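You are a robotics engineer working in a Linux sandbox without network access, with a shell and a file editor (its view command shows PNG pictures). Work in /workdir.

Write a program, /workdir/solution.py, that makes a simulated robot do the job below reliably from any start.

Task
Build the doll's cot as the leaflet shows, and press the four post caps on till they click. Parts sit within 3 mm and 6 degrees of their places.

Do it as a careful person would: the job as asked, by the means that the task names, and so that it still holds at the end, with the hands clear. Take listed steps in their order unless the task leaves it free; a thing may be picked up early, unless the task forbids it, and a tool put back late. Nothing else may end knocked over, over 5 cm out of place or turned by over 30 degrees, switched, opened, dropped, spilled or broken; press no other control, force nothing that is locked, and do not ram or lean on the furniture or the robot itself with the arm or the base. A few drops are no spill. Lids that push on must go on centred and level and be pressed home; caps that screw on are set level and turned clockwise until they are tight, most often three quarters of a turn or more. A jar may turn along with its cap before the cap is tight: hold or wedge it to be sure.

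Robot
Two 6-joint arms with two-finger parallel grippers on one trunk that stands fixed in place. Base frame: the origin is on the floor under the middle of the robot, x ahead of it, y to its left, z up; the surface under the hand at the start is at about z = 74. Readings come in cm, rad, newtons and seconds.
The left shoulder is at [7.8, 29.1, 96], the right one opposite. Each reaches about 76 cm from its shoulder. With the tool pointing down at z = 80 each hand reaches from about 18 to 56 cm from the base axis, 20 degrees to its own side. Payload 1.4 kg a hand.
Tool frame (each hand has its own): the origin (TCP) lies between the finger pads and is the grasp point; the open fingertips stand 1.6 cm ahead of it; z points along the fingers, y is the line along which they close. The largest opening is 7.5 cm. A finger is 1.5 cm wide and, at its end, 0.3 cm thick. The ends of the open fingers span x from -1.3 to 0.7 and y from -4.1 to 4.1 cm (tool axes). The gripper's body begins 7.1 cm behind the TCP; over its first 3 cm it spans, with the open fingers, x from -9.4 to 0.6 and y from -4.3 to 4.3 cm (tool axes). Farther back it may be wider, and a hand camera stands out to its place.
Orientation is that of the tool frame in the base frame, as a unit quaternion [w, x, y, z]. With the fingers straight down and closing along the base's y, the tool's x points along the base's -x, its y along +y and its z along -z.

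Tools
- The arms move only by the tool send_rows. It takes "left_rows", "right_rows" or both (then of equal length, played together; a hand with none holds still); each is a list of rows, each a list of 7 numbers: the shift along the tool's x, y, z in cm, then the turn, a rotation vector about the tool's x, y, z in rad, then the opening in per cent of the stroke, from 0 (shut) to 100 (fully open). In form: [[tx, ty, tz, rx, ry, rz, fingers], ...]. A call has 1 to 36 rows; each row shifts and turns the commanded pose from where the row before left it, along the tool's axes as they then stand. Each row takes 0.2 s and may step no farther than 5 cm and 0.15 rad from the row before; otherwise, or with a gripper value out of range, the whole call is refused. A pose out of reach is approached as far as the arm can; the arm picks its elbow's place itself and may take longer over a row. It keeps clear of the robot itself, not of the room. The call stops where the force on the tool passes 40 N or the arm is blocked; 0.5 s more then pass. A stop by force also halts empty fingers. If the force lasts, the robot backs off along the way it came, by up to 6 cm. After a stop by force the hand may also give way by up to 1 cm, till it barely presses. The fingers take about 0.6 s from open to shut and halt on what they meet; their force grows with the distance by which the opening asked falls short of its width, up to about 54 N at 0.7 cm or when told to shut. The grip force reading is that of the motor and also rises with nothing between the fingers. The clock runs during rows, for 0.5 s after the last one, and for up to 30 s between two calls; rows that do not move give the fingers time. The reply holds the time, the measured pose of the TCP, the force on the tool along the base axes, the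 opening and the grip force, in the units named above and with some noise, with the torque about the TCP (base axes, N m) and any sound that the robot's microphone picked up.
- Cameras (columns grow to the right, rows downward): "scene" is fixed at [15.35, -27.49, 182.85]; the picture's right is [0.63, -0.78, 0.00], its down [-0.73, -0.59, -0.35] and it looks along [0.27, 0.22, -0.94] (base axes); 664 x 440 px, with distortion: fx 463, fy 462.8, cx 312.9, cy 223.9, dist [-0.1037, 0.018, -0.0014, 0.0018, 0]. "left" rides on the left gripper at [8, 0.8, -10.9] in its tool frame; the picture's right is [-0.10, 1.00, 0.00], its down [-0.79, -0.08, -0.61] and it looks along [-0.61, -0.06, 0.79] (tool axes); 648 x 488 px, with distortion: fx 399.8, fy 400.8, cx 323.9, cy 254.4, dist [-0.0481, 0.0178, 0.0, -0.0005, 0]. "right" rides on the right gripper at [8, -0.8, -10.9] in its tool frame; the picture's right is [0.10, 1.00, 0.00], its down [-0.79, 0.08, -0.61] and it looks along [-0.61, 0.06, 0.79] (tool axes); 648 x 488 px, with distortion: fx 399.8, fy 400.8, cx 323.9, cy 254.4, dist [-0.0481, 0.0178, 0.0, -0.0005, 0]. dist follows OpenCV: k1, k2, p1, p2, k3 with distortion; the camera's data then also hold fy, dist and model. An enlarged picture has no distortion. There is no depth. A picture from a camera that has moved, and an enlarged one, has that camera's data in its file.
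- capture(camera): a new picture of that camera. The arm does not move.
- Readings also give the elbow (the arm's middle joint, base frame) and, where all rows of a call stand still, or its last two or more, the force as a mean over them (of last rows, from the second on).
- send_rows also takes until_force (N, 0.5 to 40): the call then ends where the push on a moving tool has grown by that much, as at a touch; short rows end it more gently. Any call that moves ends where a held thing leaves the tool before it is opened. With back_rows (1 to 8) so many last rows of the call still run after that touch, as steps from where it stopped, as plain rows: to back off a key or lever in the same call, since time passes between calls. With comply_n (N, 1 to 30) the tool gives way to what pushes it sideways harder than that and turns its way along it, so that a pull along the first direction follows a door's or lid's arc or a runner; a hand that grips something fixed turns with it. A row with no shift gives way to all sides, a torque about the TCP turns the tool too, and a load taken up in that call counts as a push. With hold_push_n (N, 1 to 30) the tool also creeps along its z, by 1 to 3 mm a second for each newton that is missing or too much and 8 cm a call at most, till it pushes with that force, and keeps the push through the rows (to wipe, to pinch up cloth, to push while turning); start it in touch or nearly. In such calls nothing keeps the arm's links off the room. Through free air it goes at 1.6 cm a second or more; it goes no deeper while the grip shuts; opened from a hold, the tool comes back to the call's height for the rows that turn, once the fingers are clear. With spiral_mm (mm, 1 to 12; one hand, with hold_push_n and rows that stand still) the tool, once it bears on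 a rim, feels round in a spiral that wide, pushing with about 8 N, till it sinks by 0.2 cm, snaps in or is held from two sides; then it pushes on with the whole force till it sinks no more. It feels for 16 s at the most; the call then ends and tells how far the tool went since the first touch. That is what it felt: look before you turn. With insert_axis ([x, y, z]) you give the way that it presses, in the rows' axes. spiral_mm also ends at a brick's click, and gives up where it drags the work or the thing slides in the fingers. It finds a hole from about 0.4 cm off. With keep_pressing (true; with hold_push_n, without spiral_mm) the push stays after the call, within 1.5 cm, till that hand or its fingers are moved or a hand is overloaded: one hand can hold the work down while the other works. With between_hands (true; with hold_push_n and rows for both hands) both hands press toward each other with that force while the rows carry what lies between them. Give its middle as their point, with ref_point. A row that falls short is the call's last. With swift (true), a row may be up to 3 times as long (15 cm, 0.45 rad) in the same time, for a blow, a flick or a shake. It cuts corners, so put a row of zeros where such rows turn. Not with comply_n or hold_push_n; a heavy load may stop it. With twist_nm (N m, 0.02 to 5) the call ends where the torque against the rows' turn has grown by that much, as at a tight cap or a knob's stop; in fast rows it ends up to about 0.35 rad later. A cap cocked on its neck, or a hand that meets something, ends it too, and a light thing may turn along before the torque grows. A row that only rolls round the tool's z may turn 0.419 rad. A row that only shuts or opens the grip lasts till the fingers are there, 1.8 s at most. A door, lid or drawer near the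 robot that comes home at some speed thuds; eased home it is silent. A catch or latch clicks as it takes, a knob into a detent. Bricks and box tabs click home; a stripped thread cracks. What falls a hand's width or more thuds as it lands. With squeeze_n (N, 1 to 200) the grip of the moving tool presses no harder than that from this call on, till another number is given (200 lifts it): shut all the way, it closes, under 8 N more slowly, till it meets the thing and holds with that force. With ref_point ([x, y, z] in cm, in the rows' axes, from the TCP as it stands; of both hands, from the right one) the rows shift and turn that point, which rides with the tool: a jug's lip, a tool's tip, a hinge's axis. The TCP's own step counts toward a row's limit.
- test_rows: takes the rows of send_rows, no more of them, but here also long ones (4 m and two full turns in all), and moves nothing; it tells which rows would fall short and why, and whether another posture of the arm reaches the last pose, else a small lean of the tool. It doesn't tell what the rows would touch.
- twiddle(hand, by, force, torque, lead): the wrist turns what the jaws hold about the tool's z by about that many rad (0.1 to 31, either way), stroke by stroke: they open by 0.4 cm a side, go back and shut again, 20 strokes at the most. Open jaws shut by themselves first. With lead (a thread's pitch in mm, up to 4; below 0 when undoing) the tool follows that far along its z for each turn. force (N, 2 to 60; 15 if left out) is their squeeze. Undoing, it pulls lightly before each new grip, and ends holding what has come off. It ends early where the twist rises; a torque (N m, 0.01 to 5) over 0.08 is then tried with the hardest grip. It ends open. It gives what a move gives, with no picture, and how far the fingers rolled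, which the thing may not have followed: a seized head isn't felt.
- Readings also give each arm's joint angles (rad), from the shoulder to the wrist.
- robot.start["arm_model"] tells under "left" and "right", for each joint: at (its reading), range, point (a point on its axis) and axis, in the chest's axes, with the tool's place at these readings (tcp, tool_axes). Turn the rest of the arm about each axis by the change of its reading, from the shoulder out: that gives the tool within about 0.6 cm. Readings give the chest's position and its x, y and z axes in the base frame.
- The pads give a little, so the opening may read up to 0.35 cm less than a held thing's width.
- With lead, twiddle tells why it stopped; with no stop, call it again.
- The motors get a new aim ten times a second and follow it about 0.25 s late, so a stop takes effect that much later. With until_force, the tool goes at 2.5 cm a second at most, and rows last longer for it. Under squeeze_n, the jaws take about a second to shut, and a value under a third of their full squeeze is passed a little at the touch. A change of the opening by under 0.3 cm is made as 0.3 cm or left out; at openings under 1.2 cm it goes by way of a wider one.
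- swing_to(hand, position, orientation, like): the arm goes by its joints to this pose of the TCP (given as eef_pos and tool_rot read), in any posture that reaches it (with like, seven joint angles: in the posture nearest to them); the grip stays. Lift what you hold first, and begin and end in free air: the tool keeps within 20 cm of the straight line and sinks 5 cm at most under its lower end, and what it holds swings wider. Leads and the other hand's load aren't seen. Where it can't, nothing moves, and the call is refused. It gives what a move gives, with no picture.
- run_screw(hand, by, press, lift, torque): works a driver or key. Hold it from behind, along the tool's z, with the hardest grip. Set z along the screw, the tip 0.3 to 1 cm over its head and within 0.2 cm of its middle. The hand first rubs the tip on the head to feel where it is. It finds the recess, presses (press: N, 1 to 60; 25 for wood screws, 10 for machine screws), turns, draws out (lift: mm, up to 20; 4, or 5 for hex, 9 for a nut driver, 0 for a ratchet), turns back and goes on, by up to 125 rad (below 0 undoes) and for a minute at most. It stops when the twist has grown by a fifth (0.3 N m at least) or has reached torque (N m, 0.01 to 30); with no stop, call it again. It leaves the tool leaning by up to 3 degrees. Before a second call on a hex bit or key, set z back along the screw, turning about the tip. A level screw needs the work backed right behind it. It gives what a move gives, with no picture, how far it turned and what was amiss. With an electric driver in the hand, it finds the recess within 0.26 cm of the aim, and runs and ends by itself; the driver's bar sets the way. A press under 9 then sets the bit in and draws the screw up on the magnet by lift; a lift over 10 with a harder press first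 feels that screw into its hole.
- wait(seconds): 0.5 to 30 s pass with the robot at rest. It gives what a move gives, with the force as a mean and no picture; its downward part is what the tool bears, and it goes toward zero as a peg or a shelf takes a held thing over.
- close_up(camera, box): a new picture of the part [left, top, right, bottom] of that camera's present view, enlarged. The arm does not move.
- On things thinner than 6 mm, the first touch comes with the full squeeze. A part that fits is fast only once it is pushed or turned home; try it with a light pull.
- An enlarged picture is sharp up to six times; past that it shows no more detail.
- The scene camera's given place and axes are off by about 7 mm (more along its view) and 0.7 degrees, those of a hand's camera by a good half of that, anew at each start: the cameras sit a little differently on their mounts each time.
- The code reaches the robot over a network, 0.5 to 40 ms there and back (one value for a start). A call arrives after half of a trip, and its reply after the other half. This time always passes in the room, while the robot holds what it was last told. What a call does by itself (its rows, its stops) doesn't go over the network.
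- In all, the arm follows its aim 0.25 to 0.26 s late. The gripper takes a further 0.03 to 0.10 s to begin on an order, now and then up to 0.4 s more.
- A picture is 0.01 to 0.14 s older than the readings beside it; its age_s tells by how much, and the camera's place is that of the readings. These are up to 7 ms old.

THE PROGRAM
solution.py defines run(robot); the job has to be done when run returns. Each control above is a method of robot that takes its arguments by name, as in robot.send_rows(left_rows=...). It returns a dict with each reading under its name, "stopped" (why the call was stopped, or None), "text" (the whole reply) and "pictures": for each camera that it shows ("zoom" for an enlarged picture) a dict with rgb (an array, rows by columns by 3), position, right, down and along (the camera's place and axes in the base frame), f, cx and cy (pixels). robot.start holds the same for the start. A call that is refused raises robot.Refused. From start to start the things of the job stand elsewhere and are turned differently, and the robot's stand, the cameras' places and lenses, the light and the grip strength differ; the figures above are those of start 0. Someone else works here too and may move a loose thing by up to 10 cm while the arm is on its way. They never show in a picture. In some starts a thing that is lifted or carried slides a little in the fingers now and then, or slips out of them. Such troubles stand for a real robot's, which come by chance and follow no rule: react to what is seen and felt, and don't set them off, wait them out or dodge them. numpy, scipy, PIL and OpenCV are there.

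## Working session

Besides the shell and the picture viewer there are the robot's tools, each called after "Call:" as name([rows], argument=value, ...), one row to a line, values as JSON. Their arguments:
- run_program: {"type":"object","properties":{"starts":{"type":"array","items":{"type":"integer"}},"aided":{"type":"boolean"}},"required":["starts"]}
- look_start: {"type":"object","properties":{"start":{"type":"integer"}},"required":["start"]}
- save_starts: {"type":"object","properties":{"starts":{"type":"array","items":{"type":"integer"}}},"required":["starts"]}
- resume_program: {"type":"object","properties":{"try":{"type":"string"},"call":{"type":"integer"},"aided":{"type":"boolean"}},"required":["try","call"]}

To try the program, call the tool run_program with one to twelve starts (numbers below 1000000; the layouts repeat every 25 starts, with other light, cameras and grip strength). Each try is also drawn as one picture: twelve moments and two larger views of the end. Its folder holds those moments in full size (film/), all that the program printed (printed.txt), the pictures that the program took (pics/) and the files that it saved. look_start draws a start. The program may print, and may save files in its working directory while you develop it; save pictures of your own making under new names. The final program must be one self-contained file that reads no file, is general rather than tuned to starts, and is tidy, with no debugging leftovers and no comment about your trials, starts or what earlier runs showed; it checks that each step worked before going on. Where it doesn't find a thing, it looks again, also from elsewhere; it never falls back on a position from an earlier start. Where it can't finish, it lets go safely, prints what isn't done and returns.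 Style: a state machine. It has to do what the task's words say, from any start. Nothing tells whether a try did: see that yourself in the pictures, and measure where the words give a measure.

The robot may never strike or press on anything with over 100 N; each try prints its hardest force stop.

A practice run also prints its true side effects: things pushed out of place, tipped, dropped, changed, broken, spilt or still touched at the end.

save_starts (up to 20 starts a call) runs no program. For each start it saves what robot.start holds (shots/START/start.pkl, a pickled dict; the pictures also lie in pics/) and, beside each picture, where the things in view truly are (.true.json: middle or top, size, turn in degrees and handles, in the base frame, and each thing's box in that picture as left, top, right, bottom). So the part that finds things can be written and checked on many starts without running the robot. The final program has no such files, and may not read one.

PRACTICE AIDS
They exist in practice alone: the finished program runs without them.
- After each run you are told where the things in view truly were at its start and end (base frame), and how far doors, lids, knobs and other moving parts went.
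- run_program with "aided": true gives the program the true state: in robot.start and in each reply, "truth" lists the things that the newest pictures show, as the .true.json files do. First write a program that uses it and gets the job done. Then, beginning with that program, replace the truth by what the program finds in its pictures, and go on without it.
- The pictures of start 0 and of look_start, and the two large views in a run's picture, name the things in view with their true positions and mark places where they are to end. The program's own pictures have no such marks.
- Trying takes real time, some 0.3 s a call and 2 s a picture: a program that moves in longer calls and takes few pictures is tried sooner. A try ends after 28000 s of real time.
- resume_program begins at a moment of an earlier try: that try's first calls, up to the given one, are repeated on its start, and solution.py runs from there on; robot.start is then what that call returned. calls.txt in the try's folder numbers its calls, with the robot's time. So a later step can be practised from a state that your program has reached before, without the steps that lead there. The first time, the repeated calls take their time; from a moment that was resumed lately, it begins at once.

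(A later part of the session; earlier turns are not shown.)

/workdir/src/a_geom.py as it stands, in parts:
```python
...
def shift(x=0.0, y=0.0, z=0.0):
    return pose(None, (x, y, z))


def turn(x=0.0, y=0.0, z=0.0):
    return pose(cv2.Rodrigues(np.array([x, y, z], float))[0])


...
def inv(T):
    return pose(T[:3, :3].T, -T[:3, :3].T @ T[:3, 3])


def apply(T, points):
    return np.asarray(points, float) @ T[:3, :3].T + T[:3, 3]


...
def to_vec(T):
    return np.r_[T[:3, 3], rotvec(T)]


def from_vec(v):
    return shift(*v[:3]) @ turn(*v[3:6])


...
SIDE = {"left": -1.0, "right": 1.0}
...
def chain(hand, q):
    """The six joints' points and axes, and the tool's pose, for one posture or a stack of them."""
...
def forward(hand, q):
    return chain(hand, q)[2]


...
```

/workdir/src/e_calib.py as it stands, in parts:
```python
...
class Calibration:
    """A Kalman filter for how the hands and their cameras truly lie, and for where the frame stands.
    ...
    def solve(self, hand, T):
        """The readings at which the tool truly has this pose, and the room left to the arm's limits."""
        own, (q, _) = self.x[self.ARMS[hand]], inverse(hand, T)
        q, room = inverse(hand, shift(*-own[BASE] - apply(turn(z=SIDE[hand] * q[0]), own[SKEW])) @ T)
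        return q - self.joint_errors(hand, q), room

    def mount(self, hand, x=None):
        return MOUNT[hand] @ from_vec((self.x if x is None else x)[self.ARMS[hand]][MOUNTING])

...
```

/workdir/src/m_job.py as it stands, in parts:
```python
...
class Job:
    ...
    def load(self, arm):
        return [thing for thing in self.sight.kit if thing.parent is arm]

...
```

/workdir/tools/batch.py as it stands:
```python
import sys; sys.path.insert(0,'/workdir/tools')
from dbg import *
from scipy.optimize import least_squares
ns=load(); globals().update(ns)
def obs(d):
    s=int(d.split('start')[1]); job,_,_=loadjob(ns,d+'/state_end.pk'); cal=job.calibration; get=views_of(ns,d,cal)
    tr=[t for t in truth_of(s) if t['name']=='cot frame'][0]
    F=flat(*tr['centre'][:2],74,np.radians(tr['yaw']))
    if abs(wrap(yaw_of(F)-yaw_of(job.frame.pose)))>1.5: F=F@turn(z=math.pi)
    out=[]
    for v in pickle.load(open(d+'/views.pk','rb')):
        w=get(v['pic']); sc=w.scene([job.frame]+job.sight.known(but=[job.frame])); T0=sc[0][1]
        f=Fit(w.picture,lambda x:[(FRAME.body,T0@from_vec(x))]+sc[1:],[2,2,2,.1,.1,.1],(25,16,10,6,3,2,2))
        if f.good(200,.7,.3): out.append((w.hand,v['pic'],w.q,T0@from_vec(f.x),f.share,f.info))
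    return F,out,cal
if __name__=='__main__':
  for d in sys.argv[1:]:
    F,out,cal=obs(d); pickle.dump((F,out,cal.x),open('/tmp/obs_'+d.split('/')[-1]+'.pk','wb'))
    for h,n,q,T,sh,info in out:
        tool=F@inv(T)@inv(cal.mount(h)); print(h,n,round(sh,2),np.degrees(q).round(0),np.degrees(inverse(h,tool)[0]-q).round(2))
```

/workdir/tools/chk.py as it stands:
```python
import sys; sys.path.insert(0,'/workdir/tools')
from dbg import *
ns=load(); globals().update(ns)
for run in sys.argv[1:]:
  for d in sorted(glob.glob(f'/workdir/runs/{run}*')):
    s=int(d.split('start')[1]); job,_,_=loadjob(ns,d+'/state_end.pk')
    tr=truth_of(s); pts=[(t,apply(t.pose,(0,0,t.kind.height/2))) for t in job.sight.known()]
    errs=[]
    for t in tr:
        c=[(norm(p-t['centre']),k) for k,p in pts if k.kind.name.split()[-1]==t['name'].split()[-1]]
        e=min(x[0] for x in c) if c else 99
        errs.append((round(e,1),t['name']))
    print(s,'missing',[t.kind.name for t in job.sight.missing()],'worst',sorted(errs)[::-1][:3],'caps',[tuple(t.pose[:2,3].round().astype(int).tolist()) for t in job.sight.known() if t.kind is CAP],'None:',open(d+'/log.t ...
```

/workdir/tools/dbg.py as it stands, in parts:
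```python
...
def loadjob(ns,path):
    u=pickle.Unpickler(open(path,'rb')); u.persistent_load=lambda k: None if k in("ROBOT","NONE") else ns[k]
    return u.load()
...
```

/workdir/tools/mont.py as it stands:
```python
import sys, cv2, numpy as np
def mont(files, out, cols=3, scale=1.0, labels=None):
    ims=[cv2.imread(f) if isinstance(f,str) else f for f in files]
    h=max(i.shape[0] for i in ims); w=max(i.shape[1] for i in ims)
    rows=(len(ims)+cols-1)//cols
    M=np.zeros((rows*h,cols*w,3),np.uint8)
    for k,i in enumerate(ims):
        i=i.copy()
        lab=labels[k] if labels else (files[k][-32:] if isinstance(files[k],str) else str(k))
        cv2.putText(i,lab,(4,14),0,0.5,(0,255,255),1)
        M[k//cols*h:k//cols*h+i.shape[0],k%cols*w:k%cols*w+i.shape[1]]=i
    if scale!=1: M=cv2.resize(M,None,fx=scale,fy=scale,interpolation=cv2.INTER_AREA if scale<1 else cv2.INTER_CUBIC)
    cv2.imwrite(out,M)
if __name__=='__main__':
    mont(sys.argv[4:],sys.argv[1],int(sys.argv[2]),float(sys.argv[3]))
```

Call:
run_program(starts=[4,5,6,7,8,9,10,11], aided=true)

```text
start 4: the program ran to its end; ended at 203 s after 80 calls; force stops 0; side effects: none; picture: runs/014_start4/film.png
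truly, at the start (base frame, cm): cot frame middle [42.9, -4.9, 82.0], turned -94.0 degrees; bed slat middle [58.6, 1.7, 74.5], turned -50.0 degrees; bed slat middle [65.8, -32.9, 74.5], turned -82.0 degrees; bed slat middle [44.9, -46.4, 74.5], turned 7.0 degrees; headboard middle [56.8, 24.6, 80.2], turned -81.0 degrees; footboard middle [58.0, 17.0, 78.7], turned -81.0 degrees; cot spindle middle [38.7, 31.8, 80.6], turned 176.0 degrees; cot spindle middle [38.4, 27.4, 80.6], turned 176.0 degrees; cot spindle middle [38.1, 22.9, 80.6], turned 176.0 degrees; cot spindle middle [37.8, 18.4, 80.6], turned 176.0 degrees; cot spindle middle [43.7, 31.5, 80.6], turned 176.0 degrees; cot spindle middle [43.4, 27.0, 80.6], turned 176.0 degrees; cot spindle middle [43.1, 22.5, 80.6], turned 176.0 degrees; cot spindle middle [42.7, 18.0, 80.6], turned 176.0 degrees; top rail middle [35.1, -51.2, 74.7], turned 106.0 degrees; top rail middle [27.7, -22.8, 74.7], turned -95.0 degrees
truly, at the end (base frame, cm): cot frame middle [42.9, -4.9, 82.0], turned -94.0 degrees; bed slat middle [58.6, 1.7, 74.5], turned -50.0 degrees; bed slat middle [65.8, -32.9, 74.5], turned -82.0 degrees; bed slat middle [44.9, -46.4, 74.5], turned 7.0 degrees; headboard middle [56.8, 24.6, 80.2], turned -81.0 degrees; footboard middle [58.0, 17.0, 78.7], turned -81.0 degrees; cot spindle middle [37.8, 18.4, 80.6], turned 176.0 degrees; cot spindle middle [43.1, 22.5, 80.6], turned 176.0 degrees; cot spindle middle [42.7, 18.0, 80.6], turned 176.0 degrees; top rail middle [35.1, -51.2, 74.7], turned 106.0 degrees; top rail middle [27.7, -22.8, 74.7], turned -95.0 degrees; post cap middle [32.5, 11.5, 75.2], turned -167.0 degrees; post cap middle [49.4, -33.8, 75.2], turned 52.0 degrees; post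 cap middle [48.9, -26.9, 75.2], turned -89.0 degrees; post cap middle [64.1, -18.6, 75.2], turned -97.0 degrees; drilled block middle [40.7, 24.9, 75.2], turned -94.0 degrees
missing [] [80] 23

start 5: the program ran to its end; ended at 138 s after 73 calls; force stops 0; side effects: none; picture: runs/014_start5/film.png
truly, at the start (base frame, cm): cot frame middle [37.0, -24.7, 82.0], turned -102.0 degrees; bed slat middle [47.3, -46.3, 74.5], turned 63.0 degrees; bed slat middle [58.4, -42.3, 74.5], turned -162.0 degrees; bed slat middle [63.5, -59.7, 74.5], turned 18.0 degrees; headboard middle [50.1, 6.1, 80.2], turned -86.0 degrees; footboard middle [50.7, -1.5, 78.7], turned -86.0 degrees; cot spindle middle [34.6, 16.6, 80.6], turned 180.0 degrees; cot spindle middle [34.6, 12.1, 80.6], turned 180.0 degrees; cot spindle middle [34.6, 7.6, 80.6], turned 180.0 degrees; cot spindle middle [34.6, 3.1, 80.6], turned 180.0 degrees; cot spindle middle [39.6, 16.6, 80.6], turned 180.0 degrees; cot spindle middle [39.6, 12.1, 80.6], turned 180.0 degrees; cot spindle middle [39.6, 7.6, 80.6], turned 180.0 degrees; cot spindle middle [39.6, 3.1, 80.6], turned 180.0 degrees; top rail middle [29.7, -56.5, 74.7], turned -96.0 degrees; top rail middle [41.0, -65.4, 74.7], turned 71.0 degrees
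truly, at the end (base frame, cm): cot frame middle [37.0, -24.7, 82.0], turned -102.0 degrees; bed slat middle [47.3, -46.3, 74.5], turned 63.0 degrees; bed slat middle [58.4, -42.3, 74.5], turned -162.0 degrees; bed slat middle [63.5, -59.7, 74.5], turned 18.0 degrees; headboard middle [50.1, 6.1, 80.2], turned -86.0 degrees; footboard middle [50.7, -1.5, 78.7], turned -86.0 degrees; cot spindle middle [34.6, 16.6, 80.6], turned 180.0 degrees; cot spindle middle [34.6, 12.1, 80.6], turned 180.0 degrees; cot spindle middle [34.6, 7.6, 80.6], turned 180.0 degrees; cot spindle middle [34.6, 3.1, 80.6], turned 180.0 degrees; cot spindle middle [39.6, 16.6, 80.6], turned 180.0 degrees; cot spindle middle [39.6, 12.1, 80.6], turned 180.0 degrees; cot spindle middle [39.6, 7.6, 80.6], turned 180.0 degrees; cot spindle middle [39.6, 3.1, 80.6], turned 180.0 degrees; top rail middle [29.7, -56.5, 74.7], turned -96.0 degrees; top rail middle [41.0, -65.4, 74.7], turned 71.0 degrees
EXC ~~^^^^^^^^^^^^^^^^^^^^^^^^^^^^^^
  File "solution.py", line 1228, in travel
    postures = route(arm.hand, arm.pose, goal, balls, self.obstacles(arm))
  File "solution.py", line 1198, in route
    raise Trouble(f"the {hand} arm finds no free way")
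<run_path>.Trouble: the right arm finds no free way

missing [] [73] 19

start 6: the program ran to its end; ended at 182 s after 82 calls; force stops 0; side effects: none; picture: runs/014_start6/film.png
truly, at the start (base frame, cm): cot frame middle [42.1, -14.1, 82.0], turned 91.0 degrees; bed slat middle [44.9, -39.0, 74.5], turned -160.0 degrees; bed slat middle [59.3, -48.8, 74.5], turned -53.0 degrees; bed slat middle [43.6, -59.9, 74.5], turned -106.0 degrees; headboard middle [44.0, 11.2, 80.2], turned -102.0 degrees; footboard middle [42.4, 3.7, 78.7], turned -102.0 degrees; cot spindle middle [26.0, 20.0, 80.6], turned 174.0 degrees; cot spindle middle [25.5, 15.5, 80.6], turned 174.0 degrees; cot spindle middle [25.1, 11.1, 80.6], turned 174.0 degrees; cot spindle middle [24.6, 6.6, 80.6], turned 174.0 degrees; cot spindle middle [30.9, 19.5, 80.6], turned 174.0 degrees; cot spindle middle [30.5, 15.0, 80.6], turned 174.0 degrees; cot spindle middle [30.0, 10.6, 80.6], turned 174.0 degrees; cot spindle middle [29.6, 6.1, 80.6], turned 174.0 degrees; top rail middle [27.3, -42.2, 74.7], turned -95.0 degrees; top rail middle [32.2, -49.4, 74.7], turned -90.0 degrees
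truly, at the end (base frame, cm): cot frame middle [36.0, -14.1, 82.0], turned 90.0 degrees; bed slat middle [44.9, -39.0, 74.5], turned -160.0 degrees; bed slat middle [59.3, -48.8, 74.5], turned -53.0 degrees; bed slat middle [43.6, -59.9, 74.5], turned -106.0 degrees; headboard middle [44.0, 11.2, 80.2], turned -102.0 degrees; footboard middle [42.4, 3.7, 78.7], turned -102.0 degrees; cot spindle middle [26.0, 20.0, 80.6], turned 174.0 degrees; cot spindle middle [25.5, 15.5, 80.6], turned 174.0 degrees; cot spindle middle [25.1, 11.1, 80.6], turned 174.0 degrees; cot spindle middle [24.6, 6.6, 80.6], turned 174.0 degrees; cot spindle middle [30.9, 19.5, 80.6], turned 174.0 degrees; cot spindle middle [30.5, 15.0, 80.6], turned 174.0 degrees; cot spindle middle [30.0, 10.6, 80.6], turned 174.0 degrees; cot spindle middle [29.6, 6.1, 80.6], turned 174.0 degrees; top rail middle [27.3, -42.2, 74.7], turned -95.0 degrees; top rail middle [32.2, -49.4, 74.7], turned -90.0 degrees
missing [] [82] 17

start 7: the program ran to its end; ended at 213 s after 81 calls; force stops 0; side effects: none; picture: runs/014_start7/film.png
truly, at the start (base frame, cm): cot frame middle [38.5, -9.7, 82.0], turned -94.0 degrees; bed slat middle [58.4, -7.5, 74.5], turned 168.0 degrees; bed slat middle [56.9, -35.8, 74.5], turned 170.0 degrees; bed slat middle [53.0, -50.9, 74.5], turned -176.0 degrees; headboard middle [53.5, 18.1, 80.2], turned -99.0 degrees; footboard middle [52.3, 10.6, 78.7], turned -99.0 degrees; cot spindle middle [31.6, 33.2, 80.6], turned 168.0 degrees; cot spindle middle [30.7, 28.8, 80.6], turned 168.0 degrees; cot spindle middle [29.8, 24.4, 80.6], turned 168.0 degrees; cot spindle middle [28.8, 20.0, 80.6], turned 168.0 degrees; cot spindle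 middle [36.5, 32.2, 80.6], turned 168.0 degrees; cot spindle middle [35.6, 27.8, 80.6], turned 168.0 degrees; cot spindle middle [34.6, 23.4, 80.6], turned 168.0 degrees; cot spindle middle [33.7, 19.0, 80.6], turned 168.0 degrees; top rail middle [35.7, -44.7, 74.7], turned 81.0 degrees; top rail middle [24.7, -30.7, 74.7], turned 85.0 degrees
truly, at the end (base frame, cm): cot frame middle [38.5, -9.7, 82.0], turned -94.0 degrees; bed slat middle [58.4, -7.5, 74.5], turned 168.0 degrees; bed slat middle [56.9, -35.8, 74.5], turned 170.0 degrees; bed slat middle [53.0, -50.9, 74.5], turned -176.0 degrees; headboard middle [53.5, 18.1, 80.2], turned -99.0 degrees; footboard middle [52.3, 10.6, 78.7], turned -99.0 degrees; cot spindle middle [30.7, 28.8, 80.6], turned 168.0 degrees; cot spindle middle [29.8, 24.4, 80.6], turned 168.0 degrees; cot spindle middle [28.8, 20.0, 80.6], turned 168.0 degrees; cot spindle middle [35.6, 27.8, 80.6], turned 168.0 degrees; cot spindle middle [34.6, 23.4, 80.6], turned 168.0 degrees; cot spindle middle [33.7, 19.0, 80.6], turned 168.0 degrees; top rail middle [35.7, -44.7, 74.7], turned 81.0 degrees; top rail middle [24.7, -30.7, 74.7], turned 85.0 degrees; post cap middle [60.5, -17.0, 75.2], turned 112.0 degrees; post cap middle [40.8, 12.8, 75.2], turned 156.0 degrees
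missing [] [81] 25

start 8: the program ran to its end; ended at 178 s after 81 calls; force stops 0; side effects: none; picture: runs/014_start8/film.png
truly, at the start (base frame, cm): cot frame middle [42.8, -10.8, 82.0], turned 82.0 degrees; bed slat middle [29.3, -12.5, 74.5], turned 176.0 degrees; bed slat middle [43.7, -43.4, 74.5], turned 116.0 degrees; bed slat middle [42.9, -33.8, 74.5], turned 115.0 degrees; headboard middle [46.1, 21.1, 80.2], turned -103.0 degrees; footboard middle [44.3, 13.7, 78.7], turned -103.0 degrees; cot spindle middle [28.4, 22.7, 80.6], turned -174.0 degrees; cot spindle middle [28.8, 18.2, 80.6], turned -174.0 degrees; cot spindle middle [29.3, 13.8, 80.6], turned -174.0 degrees; cot spindle middle [29.8, 9.3, 80.6], turned -174.0 degrees; cot spindle middle [33.3, 23.2, 80.6], turned -174.0 degrees; cot spindle middle [33.8, 18.8, 80.6], turned -174.0 degrees; cot spindle middle [34.3, 14.3, 80.6], turned -174.0 degrees; cot spindle middle [34.7, 9.8, 80.6], turned -174.0 degrees; top rail middle [21.9, -47.6, 74.7], turned 68.0 degrees; top rail middle [46.4, -60.0, 74.7], turned 13.0 degrees
truly, at the end (base frame, cm): cot frame middle [42.8, -10.8, 82.0], turned 82.0 degrees; bed slat middle [29.3, -12.5, 74.5], turned 176.0 degrees; bed slat middle [43.7, -43.4, 74.5], turned 116.0 degrees; bed slat middle [42.9, -33.8, 74.5], turned 115.0 degrees; headboard middle [46.1, 21.1, 80.2], turned -103.0 degrees; footboard middle [44.3, 13.7, 78.7], turned -103.0 degrees; cot spindle middle [28.4, 22.7, 80.6], turned -174.0 degrees; cot spindle middle [28.8, 18.2, 80.6], turned -174.0 degrees; cot spindle middle [29.3, 13.8, 80.6], turned -174.0 degrees; cot spindle middle [29.8, 9.3, 80.6], turned -174.0 degrees; cot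 spindle middle [33.3, 23.2, 80.6], turned -174.0 degrees; cot spindle middle [33.8, 18.8, 80.6], turned -174.0 degrees; cot spindle middle [34.3, 14.3, 80.6], turned -174.0 degrees; cot spindle middle [34.7, 9.8, 80.6], turned -174.0 degrees; top rail middle [21.9, -47.6, 74.7], turned 68.0 degrees; top rail middle [46.4, -60.0, 74.7], turned 13.0 degrees
missing [] [81] 20

start 9: the program ran to its end; ended at 180 s after 80 calls; force stops 0; side effects: none; picture: runs/014_start9/film.png
truly, at the start (base frame, cm): cot frame middle [43.0, -3.6, 82.0], turned -82.0 degrees; bed slat middle [48.6, -28.9, 74.5], turned 90.0 degrees; bed slat middle [54.5, -39.6, 74.5], turned -18.0 degrees; bed slat middle [62.4, -51.3, 74.5], turned -90.0 degrees; headboard middle [62.3, 26.8, 80.2], turned -124.0 degrees; footboard middle [58.1, 20.5, 78.7], turned -124.0 degrees; cot spindle middle [31.0, 36.2, 80.6], turned -161.0 degrees; cot spindle middle [32.4, 31.9, 80.6], turned -161.0 degrees; cot spindle middle [33.9, 27.7, 80.6], turned -161.0 degrees; cot spindle middle [35.3, 23.4, 80.6], turned -161.0 degrees; cot spindle middle [35.7, 37.8, 80.6], turned -161.0 degrees; cot spindle middle [37.2, 33.5, 80.6], turned -161.0 degrees; cot spindle middle [38.6, 29.3, 80.6], turned -161.0 degrees; cot spindle middle [40.1, 25.0, 80.6], turned -161.0 degrees; top rail middle [38.0, -34.5, 74.7], turned -90.0 degrees; top rail middle [28.7, -22.7, 74.7], turned -92.0 degrees
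truly, at the end (base frame, cm): cot frame middle [43.0, -3.6, 82.0], turned -82.0 degrees; bed slat middle [48.6, -28.9, 74.5], turned 90.0 degrees; bed slat middle [54.5, -39.6, 74.5], turned -18.0 degrees; bed slat middle [62.4, -51.3, 74.5], turned -90.0 degrees; headboard middle [62.3, 26.8, 80.2], turned -124.0 degrees; footboard middle [58.1, 20.5, 78.7], turned -124.0 degrees; cot spindle middle [33.9, 27.7, 80.6], turned -161.0 degrees; cot spindle middle [35.3, 23.4, 80.6], turned -161.0 degrees; cot spindle middle [35.7, 37.8, 80.6], turned -161.0 degrees; cot spindle middle [40.1, 25.0, 80.6], turned -161.0 degrees; top rail middle [38.0, -34.5, 74.7], turned -90.0 degrees; top rail middle [28.7, -22.7, 74.7], turned -92.0 degrees; post cap middle [58.7, 6.2, 75.2], turned 41.0 degrees; post cap middle [29.2, -4.0, 75.2], turned 60.0 degrees; post cap middle [61.2, -13.4, 75.2], turned 28.0 degrees; drilled block middle [35.5, 30.6, 75.2], turned -71.0 degrees
missing [] [80] 24

start 10: the program ran to its end; ended at 201 s after 81 calls; force stops 0; side effects: none; picture: runs/014_start10/film.png
truly, at the start (base frame, cm): cot frame middle [51.1, -6.7, 82.0], turned 92.0 degrees; bed slat middle [69.8, -8.4, 74.5], turned -1.0 degrees; bed slat middle [58.9, -32.9, 74.5], turned -116.0 degrees; bed slat middle [71.6, -46.2, 74.5], turned 42.0 degrees; headboard middle [60.4, 30.7, 80.2], turned -95.0 degrees; footboard middle [59.7, 23.1, 78.7], turned -95.0 degrees; cot spindle middle [36.2, 34.6, 80.6], turned -162.0 degrees; cot spindle middle [37.6, 30.3, 80.6], turned -162.0 degrees; cot spindle middle [39.0, 26.1, 80.6], turned -162.0 degrees; cot spindle middle [40.4, 21.8, 80.6], turned -162.0 degrees; cot spindle middle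 [40.9, 36.2, 80.6], turned -162.0 degrees; cot spindle middle [42.3, 31.9, 80.6], turned -162.0 degrees; cot spindle middle [43.7, 27.6, 80.6], turned -162.0 degrees; cot spindle middle [45.1, 23.4, 80.6], turned -162.0 degrees; top rail middle [47.7, -37.6, 74.7], turned 104.0 degrees; top rail middle [39.2, -28.7, 74.7], turned 90.0 degrees
truly, at the end (base frame, cm): cot frame middle [51.1, -6.7, 82.0], turned 92.0 degrees; bed slat middle [69.8, -8.4, 74.5], turned -1.0 degrees; bed slat middle [58.9, -32.9, 74.5], turned -116.0 degrees; bed slat middle [71.6, -46.2, 74.5], turned 42.0 degrees; headboard middle [60.4, 30.7, 80.2], turned -95.0 degrees; footboard middle [59.7, 23.1, 78.7], turned -95.0 degrees; cot spindle middle [36.2, 34.6, 80.6], turned -162.0 degrees; cot spindle middle [37.6, 30.3, 80.6], turned -162.0 degrees; cot spindle middle [40.9, 36.2, 80.6], turned -162.0 degrees; cot spindle middle [42.3, 31.9, 80.6], turned -162.0 degrees; cot spindle middle [43.7, 27.6, 80.6], turned -162.0 degrees; cot spindle middle [45.1, 23.4, 80.6], turned -162.0 degrees; top rail middle [47.7, -37.6, 74.7], turned 104.0 degrees; top rail middle [39.2, -28.7, 74.7], turned 90.0 degrees; post cap middle [67.3, 16.2, 75.2], turned -10.0 degrees; post cap middle [52.1, 17.8, 75.2], turned 46.0 degrees
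missing [] [81] 20

start 11: the program ran to its end; ended at 206 s after 81 calls; force stops 0; side effects: none; picture: runs/014_start11/film.png
truly, at the start (base frame, cm): cot frame middle [48.1, -11.5, 82.0], turned -166.0 degrees; bed slat middle [60.0, -29.0, 74.5], turned -33.0 degrees; bed slat middle [62.7, -44.9, 74.5], turned -62.0 degrees; bed slat middle [52.3, -61.8, 74.5], turned 37.0 degrees; headboard middle [58.0, 18.1, 80.2], turned -92.0 degrees; footboard middle [57.7, 10.5, 78.7], turned -92.0 degrees; cot spindle middle [35.8, 24.0, 80.6], turned -169.0 degrees; cot spindle middle [36.7, 19.6, 80.6], turned -169.0 degrees; cot spindle middle [37.6, 15.2, 80.6], turned -169.0 degrees; cot spindle middle [38.5, 10.8, 80.6], turned -169.0 degrees; cot spindle middle [40.7, 25.0, 80.6], turned -169.0 degrees; cot spindle middle [41.6, 20.6, 80.6], turned -169.0 degrees; cot spindle middle [42.5, 16.2, 80.6], turned -169.0 degrees; cot spindle middle [43.4, 11.8, 80.6], turned -169.0 degrees; top rail middle [36.5, -47.7, 74.7], turned -97.0 degrees; top rail middle [43.7, -47.6, 74.7], turned -84.0 degrees
truly, at the end (base frame, cm): cot frame middle [48.1, -11.5, 82.0], turned -166.0 degrees; bed slat middle [60.0, -29.0, 74.5], turned -33.0 degrees; bed slat middle [62.7, -44.9, 74.5], turned -62.0 degrees; bed slat middle [52.3, -61.8, 74.5], turned 37.0 degrees; headboard middle [58.0, 18.1, 80.2], turned -92.0 degrees; footboard middle [57.7, 10.5, 78.7], turned -92.0 degrees; cot spindle middle [35.8, 24.0, 80.6], turned -169.0 degrees; cot spindle middle [36.7, 19.6, 80.6], turned -169.0 degrees; cot spindle middle [37.6, 15.2, 80.6], turned -169.0 degrees; cot spindle middle [38.5, 10.8, 80.6], turned -169.0 degrees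; cot spindle middle [40.7, 25.0, 80.6], turned -169.0 degrees; cot spindle middle [41.6, 20.6, 80.6], turned -169.0 degrees; cot spindle middle [42.5, 16.2, 80.6], turned -169.0 degrees; cot spindle middle [43.4, 11.8, 80.6], turned -169.0 degrees; top rail middle [36.5, -47.7, 74.7], turned -97.0 degrees; top rail middle [43.7, -47.6, 74.7], turned -84.0 degrees
missing [] [81] 24
```

```bash
cd /workdir; python3 tools/chk.py 014; sed -n 12,50p runs/014_start6/log.txt; tail -n 22 runs/014_start5/log.txt | head -8
```

```text
10 missing [] worst [(1.2, 'headboard'), (1.1, 'cot frame'), (1.1, 'bed slat')] caps [(38, -11), (54, 18), (68, 16), (35, -16)] None: 1
11 missing [] worst [(1.5, 'bed slat'), (1.4, 'cot spindle'), (1.4, 'cot spindle')] caps [(38, -30), (43, -30), (29, -1), (39, 5)] None: 2
4 missing [] worst [(1.0, 'cot spindle'), (1.0, 'bed slat'), (0.9, 'cot spindle')] caps [(49, -26), (32, 12), (64, -18), (50, -33)] None: 3
5 missing [] worst [(0.8, 'top rail'), (0.7, 'bed slat'), (0.7, 'bed slat')] caps [(23, -41), (55, -23), (24, 4), (56, -32)] None: 4
6 missing [] worst [(6.1, 'cot frame'), (0.5, 'headboard'), (0.5, 'footboard')] caps [(24, -20), (25, -9), (17, -49), (16, -8)] None: 2
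7 missing [] worst [(1.4, 'cot spindle'), (1.4, 'cot spindle'), (1.4, 'cot spindle')] caps [(40, -26), (34, -28), (39, 13), (59, -16)] None: 3
8 missing [] worst [(0.6, 'bed slat'), (0.4, 'top rail'), (0.4, 'headboard')] caps [(29, -2), (20, -16), (27, -27), (19, -30)] None: 2
9 missing [] worst [(0.4, 'bed slat'), (0.3, 'headboard'), (0.3, 'cot spindle')] caps [(56, 13), (29, -4), (59, 6), (61, -13)] None: 2
[28 p11 7s] frame in 4 left 182 0.76 0.61 x=0.7 [ 41.738 -13.889   1.592]
[28 p11 12s] == calibrate
[30 p12 12s] frame in 12 left 717 0.93 0.79 x=3.1 [ 41.839 -13.812   1.593]
[32 p13 13s] frame in 13 left 674 0.84 0.49 x=2.1 [ 41.837 -13.89    1.591]
[34 p14 13s] frame in 14 left 649 0.91 0.82 x=1.3 [ 41.884 -13.888   1.591]
[36 p15 13s] frame in 15 left 623 0.92 0.84 x=2.5 [ 41.869 -13.889   1.591]
[38 p16 13s] frame in 16 left 615 0.94 0.89 x=0.9 [ 41.885 -13.89    1.591]
[40 p17 13s] frame in 17 left 641 0.90 0.83 x=1.9 [ 41.896 -13.904   1.59 ]
[42 p18 13s] frame in 18 left 695 0.91 0.78 x=1.7 [ 41.892 -13.904   1.59 ]
[44 p19 14s] frame in 19 left 677 0.96 0.88 x=1.6 [ 41.897 -13.924   1.59 ]
[46 p20 14s] frame in 20 left 665 0.92 0.85 x=1.5 [ 41.894 -13.933   1.59 ]
[48 p21 14s] frame in 21 left 702 0.96 0.84 x=0.9 [ 41.894 -13.936   1.59 ]
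[50 p22 14s] frame in 22 left 708 0.92 0.85 x=1.1 [ 41.894 -13.934   1.59 ]
[52 p23 14s] frame in 23 left 681 0.95 0.87 x=0.8 [ 41.9   -13.939   1.59 ]
[55 p24 15s] frame in 24 right 547 0.88 0.44 x=1.1 [ 35.881 -13.706   1.571]
[58 p25 15s] frame in 25 right 649 0.98 0.77 x=1.8 [ 35.85  -13.744   1.567]
[60 p26 15s] frame in 26 right 725 0.92 0.81 x=2.8 [ 35.949 -13.748   1.569]
[63 p27 15s] frame in 27 right 642 0.91 0.77 x=1.0 [ 35.965 -13.766   1.568]
[65 p28 15s] frame in 28 right 704 0.94 0.75 x=1.8 [ 35.942 -13.766   1.568]
[67 p29 15s] frame in 29 right 681 0.90 0.83 x=1.3 [ 35.956 -13.775   1.568]
[69 p30 16s] frame in 30 right 731 0.92 0.82 x=0.8 [ 35.962 -13.784   1.568]
[71 p31 16s] frame in 31 right 701 0.86 0.77 x=0.4 [ 35.967 -13.786   1.568]
[73 p32 16s] frame in 32 right 659 0.97 0.87 x=0.6 [ 35.965 -13.784   1.568]
[76 p33 16s] frame in 33 right 643 0.87 0.76 x=0.7 [ 35.972 -13.783   1.568]
[79 p34 16s] frame in 34 right 695 0.93 0.83 x=1.4 [ 35.978 -13.785   1.568]
[81 p35 17s] frame in 35 right 756 0.92 0.83 x=1.1 [ 35.984 -13.788   1.567]
[82 p35 17s] end
[66 p27 17s] TEXT ['right hand out of reach, approached as far as the arm can: row 13 (row 13: joint 4 at its end (1 is at the shoulder); short by 0.4 cm and 0.035 rad)']
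[67 p28 17s] frame in 28 right 739 0.74 0.35 x=1.4 [ 36.93  -25.155   1.348]
[68 p28 17s] TEXT ['right hand out of reach, approached as far as the arm can: row 3 (row 3: joint 4 at its end (1 is at the shoulder); short by 2.8 cm and 0.105 rad)']
[69 p28 18s] TEXT ['right hand out of reach, approached as far as the arm can: row 6 (row 6: joint 4 at its end (1 is at the shoulder); short by 0.9 cm and 0.052 rad)']
[70 p29 18s] frame in 29 right 355 0.70 0.24 x=1.2 [ 36.935 -25.146   1.348]
[71 p29 18s] TEXT ['right hand out of reach, approached as far as the arm can: row 1 (row 1: joint 4 at its end (1 is at the shoulder); short by 2.2 cm and 0.087 rad)']
[72 p29 18s] TEXT ['right hand out of reach, approached as far as the arm can: row 10 (row 10: joint 4 at its end (1 is at the shoulder); short by 0.5 cm and 0.052 rad)']
[73 p30 19s] frame in 30 right None [ 36.935 -25.146   1.348]
```

```bash
cd /workdir; python3 - <<'E'
import pickle,numpy as np
np.set_printoptions(precision=3,suppress=True,linewidth=170)
for v in pickle.load(open('runs/014_start5/views.pk','rb'))[23:]: print(v['pic'],v['q'])
d=pickle.load(open('shots/5/start.pkl','rb')); print([j['range'] for j in d['arm_model']['right']['joints']] if 'joints' in d['arm_model']['right'] else d['arm_model']['right'])
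E
rm /tmp/obs_*; sed -i 's/for v in pickle.load(open(d+.\/views.pk.,.rb.)):/for v in pickle.load(open(d+"\/views.pk","rb")):/' tools/batch.py; python3 tools/batch.py runs/014_start{4,7,8,9,10,11} > /dev/null; ls /tmp/obs*
```

```text
24 [ 0.44  -0.523  2.657  0.481  1.878  0.537]
25 [ 0.318 -0.554  2.632  0.514  1.739  0.319]
26 [ 1.061 -1.038  2.402  1.456  2.053  1.027]
27 [ 1.171 -0.001  1.796  1.53   2.073  1.985]
28 [ 1.554 -0.351  2.244  1.527  2.361  1.891]
29 [ 1.477 -0.11   2.133  1.525  2.563  1.996]
30 [ 1.71  -0.375  2.522  1.532  2.905  1.919]
{'at': [-0.66811, 0.07662, 0.0, 1.67569, 1.38282, 1.58389, -0.66427], 'range': [[-2.58309, 3.01942], [-1.53589, 2.05949], [0.0, 0.0], [0.03491, 3.05433], [-1.53589, 1.53589], [0.03491, 3.10669], [-2.05949, 2.05949]], 'point': [[6.0, -30.0, -4.09], [7.57, -31.24, 0.0], [7.57, -31.24, 0.0], [9.16, -32.49, 26.32], [28.93, -48.09, 27.8], [32.06, -50.57, 20.43], [28.95, -48.17, 16.87]], 'axis': [[0.0, 0.0, 1.0], [0.6194, 0.785, 0.0], [0.0, 0.0, 0.0], [0.6194, 0.785, 0.0], [0.6194, 0.785, 0.0], [-0.785, 0.6194, -0.0065], [-0.003, -0.0143, -0.9999]], 'slides': [False, False, False, False, False, False, False], 'tcp': [24.51, -48.34, 3.79], 'tool_axes': [[-1.0, 0.0039, 0.0029], [0.0039, 0.9999, -0.0143], [-0.003, -0.0143, -0.9999]]}
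/tmp/obs_014_start10.pk
/tmp/obs_014_start11.pk
/tmp/obs_014_start4.pk
/tmp/obs_014_start7.pk
/tmp/obs_014_start8.pk
/tmp/obs_014_start9.pk
```

```bash
cd /workdir; cat > /tmp/t6.py <<'E'
import sys; sys.path.insert(0,'/workdir/tools')
from dbg import *
from scipy.optimize import least_squares
ns=load(); globals().update(ns)
def model(h,q,p,mount):
    points, axes, T = chain(h, q)
    levers = np.cross(axes[1:5], apply(T, (-4.4, 0, -9)) - points[1:5])[:, 2] / 30
    T=forward(h,q+p[:6]+np.r_[0,p[6:9]*levers[:3],p[21]*levers[3],0])
    az=SIDE[h]*q[0]
    T=shift(*p[15:18])@shift(*apply(turn(z=az),p[18:21]))@T
    return T@from_vec(p[9:15])@mount
N=22
base=np.r_[[.05]*6,[.01]*3,[.05]*3,[.01]*3,[2]*3,[1e-6]*4]
variants={'B':base.copy()}
variants['BAM']=base.copy(); variants['BAM'][9:12]=.5; variants['BAM'][18:21]=1;variants['BAM'][21]=.03; variants['BAM'][6:9]=.02
for f in sorted(glob.glob('/tmp/obs_*.pk')):
  F,out,x=pickle.load(open(f,'rb')); cal=Calibration(); cal.x=x; mounts={h:cal.mount(h) for h in SIDE}
  for name,sig in variants.items():
      def res(u):
        r=[]; Fx=F@turn(z=u[2*N]*.005)
        for h,n,q,T,sh,info in out:
            p=(u[:N] if h=='left' else u[N:2*N])*sig
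            v=to_vec(inv(T)@inv(model(h,q,p,mounts[h]))@Fx)
            C=np.linalg.inv(info)*4+np.diag([.07]*3+[.002]*3)**2
            r+=list(np.linalg.solve(np.linalg.cholesky(C),v))
        return np.r_[r,u]
      s=least_squares(res,np.zeros(2*N+1),max_nfev=6); r=s.fun[:-2*N-1].reshape(-1,6)
      for h,u in (('left',s.x[:N]),('right',s.x[N:2*N])):
        p=u*sig; rr=r[[o[0]==h for o in out]]
        print(f[-5:-3],h[0],name,'rms',np.sqrt((rr**2).mean()).round(2),*(['J',np.degrees(p[:6]).round(1),'sag',np.degrees(p[[6,7,8,21]]).round(2),'M',p[9:12].round(1),np.degrees(p[12:15]).round(1),'B',p[15:18].round(1),'A',p[18:21].round(1)] if name in('BAM',) else []),end='\n' if name=='BAM' else ' | ')
E
python3 /tmp/t6.py
```

```text
10 l B rms 1.03 | 10 r B rms 0.87 | 10 l BAM rms 0.9 J [-0.8 -0.2 -0.7 -3.7 -1.7 -2. ] sag [-0.36 -0.21  0.24 -1.24] M [-0.  -0.1 -0.3] [-0.1 -0.2  0.1] B [-1.3 -0.  -0.1] A [-0.3 -0.4 -0. ]
10 r BAM rms 0.76 J [-0.6 -0.4 -1.4 -1.9 -1.2 -0.1] sag [-0.49 -1.28  1.32  0.18] M [-0.   0.1 -0.3] [ 0.  0. -0.] B [-0.7 -0.4 -0. ] A [-0.3  0.3 -0. ]
11 l B rms 0.95 | 11 r B rms 0.93 | 11 l BAM rms 0.77 J [ 0.1 -0.8 -0.4  5.6 -0.  -1.3] sag [-0.49 -0.33 -0.07 -2.29] M [-0.2 -0.  -0.5] [-0.1 -0.2  0.1] B [ 2.4  0.  -0.8] A [-0.2 -0.2 -0.2]
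11 r BAM rms 0.82 J [ 0.1 -0.1 -0.2  0.6  1.5 -1.6] sag [-0.29 -0.14 -1.   -0.26] M [ 0.   0.  -0.2] [ 0.  -0.1 -0.1] B [ 0.6  0.4 -0.1] A [-0.4  0.1 -0. ]
t4 l B rms 1.16 | t4 r B rms 0.74 | t4 l BAM rms 1.0 J [ 0.1 -0.6 -1.2  3.3  0.1  1.1] sag [-0.67 -1.86  1.87  0.56] M [-0.1 -0.  -0.5] [-0.   0.1 -0. ] B [ 2.1  0.2 -0.3] A [-0.6 -0.2 -0.1]
t4 r BAM rms 0.61 J [-1.2  0.  -0.7 -3.5 -3.7 -0.5] sag [-0.27 -0.09 -0.88 -1.18] M [0.  0.  0.1] [ 0.  -0.1 -0. ] B [-1.6 -0.6  0.2] A [-0.2  0.3  0. ]
t7 l B rms 1.06 | t7 r B rms 1.06 | t7 l BAM rms 0.95 J [ 0.8 -0.7 -0.6  1.4  2.  -0.5] sag [-0.68 -1.11  0.48 -0.71] M [-0.  -0.  -0.3] [-0.  0.  0.] B [ 1.5 -0.2 -0.1] A [-0.6 -0.2 -0. ]
t7 r BAM rms 0.89 J [-0.4 -0.4 -0.   3.7  0.3 -1.7] sag [-0.39  0.14 -1.8  -1.25] M [-0.1  0.  -0.2] [-0.  -0.1 -0.1] B [ 1.7  0.3 -0.5] A [-0.3  0.3 -0.1]
t8 l B rms 0.83 | t8 r B rms 0.8 | t8 l BAM rms 0.75 J [-0.3 -0.5 -0.  -1.2  0.3  1.8] sag [-0.44 -0.67  0.39  0.15] M [ 0.1 -0.1 -0.4] [-0.1 -0.  -0.1] B [-0.2 -0.5  0. ] A [-0.4  0.   0. ]
t8 r BAM rms 0.71 J [ 0.1  0.1 -0.8  1.6 -0.8  0.1] sag [-0.17 -0.42 -0.2  -0.97] M [-0.   0.1 -0.3] [ 0.  -0.1 -0. ] B [ 1.  -0.5 -0.3] A [-0.4  0.2 -0.1]
t9 l B rms 1.02 | t9 r B rms 0.75 | t9 l BAM rms 0.86 J [-0.4 -0.3 -1.8 -4.4 -1.   0.4] sag [-0.47 -1.67  1.68 -0.02] M [-0.1 -0.  -0.2] [-0.   0.1 -0. ] B [-1.6  0.2  0. ] A [-0.6 -0.2  0. ]
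t9 r BAM rms 0.7 J [-0.6 -0.2 -1.2  2.6 -1.9 -3.7] sag [-0.4  -0.38 -0.38 -0.42] M [-0.   0.1 -0.3] [ 0.2  0.1 -0.2] B [ 1.1  0.  -0.5] A [-0.2  0.  -0.1]
```

```bash
cd /workdir; cat > /tmp/t7.py <<'E'
import sys; sys.path.insert(0,'/workdir/tools')
from dbg import *
ns=load(); globals().update(ns)
R={h:[] for h in SIDE}; X={h:[] for h in SIDE}
for d in sorted(glob.glob('runs/014_*')):
    job,_,_=loadjob(ns,d+'/state_end.pk'); c=job.calibration
    for h in SIDE: R[h].append(to_vec(c.mount(h))); X[h].append(c.x[c.ARMS[h]]); print(d[-2:],h,np.degrees(job.arms[h].friction).round(2))
for h in SIDE: print(h,np.mean(R[h],0),np.std(R[h],0)); print(np.mean(X[h],0),np.std(X[h],0))
E
python3 /tmp/t7.py
```

```text
10 left [0.31 0.7  0.43 0.39 0.53 0.5 ]
10 right [0.22 0.62 0.46 0.47 0.41 0.31]
11 left [0.14 0.54 0.59 0.29 0.51 0.62]
11 right [0.32 0.36 0.35 0.21 0.42 0.43]
t4 left [0.27 0.48 0.24 0.22 0.4  0.32]
t4 right [0.2  0.6  0.72 0.53 0.31 0.29]
t5 left [0.28 0.62 0.96 0.64 0.36 0.31]
t5 right [2.56 0.34 0.22 2.39 2.56 2.56]
t6 left [0.21 0.65 0.55 0.41 0.39 0.24]
t6 right [0.28 0.33 0.45 0.33 0.48 0.56]
t7 left [0.4  0.84 0.69 0.24 0.58 0.41]
t7 right [0.25 0.49 0.62 0.38 0.35 0.44]
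t8 left [0.2  0.71 0.57 0.36 0.38 0.38]
t8 right [0.23 0.55 0.58 0.23 0.47 0.51]
t9 left [1.78 1.93 1.82 1.81 1.86 1.85]
t9 right [0.24 0.58 0.61 0.43 0.41 0.43]
left [  8.098   0.701 -10.906  -0.499  -0.549   1.605] [0.363 0.174 0.401 0.004 0.004 0.002]
[-0.005 -0.002 -0.009 -0.007 -0.004 -0.002 -0.008 -0.007 -0.005  0.     0.     0.     0.     0.    -0.    -0.099 -0.21   0.109 -0.002 -0.     0.003 -0.106  0.07   0.042
 -0.285 -0.188  0.066] [0.005 0.003 0.005 0.055 0.019 0.027 0.002 0.004 0.005 0.002 0.    0.    0.001 0.    0.001 0.152 0.169 0.521 0.002 0.004 0.003 0.936 0.181 0.07  0.11  0.118 0.11 ]
right [  7.949  -0.892 -10.787  -0.531  -0.484   1.415] [0.328 0.184 0.266 0.003 0.005 0.003]
[-0.005 -0.003 -0.01   0.007 -0.014 -0.015 -0.005 -0.006 -0.008  0.001  0.     0.     0.    -0.    -0.    -0.089 -0.026  0.136  0.001 -0.001 -0.002  0.167 -0.076 -0.001
 -0.184  0.146 -0.002] [0.007 0.004 0.003 0.037 0.025 0.041 0.002 0.002 0.005 0.001 0.    0.    0.001 0.    0.    0.164 0.231 0.362 0.004 0.004 0.003 0.694 0.222 0.062 0.069 0.038 0.097]
```

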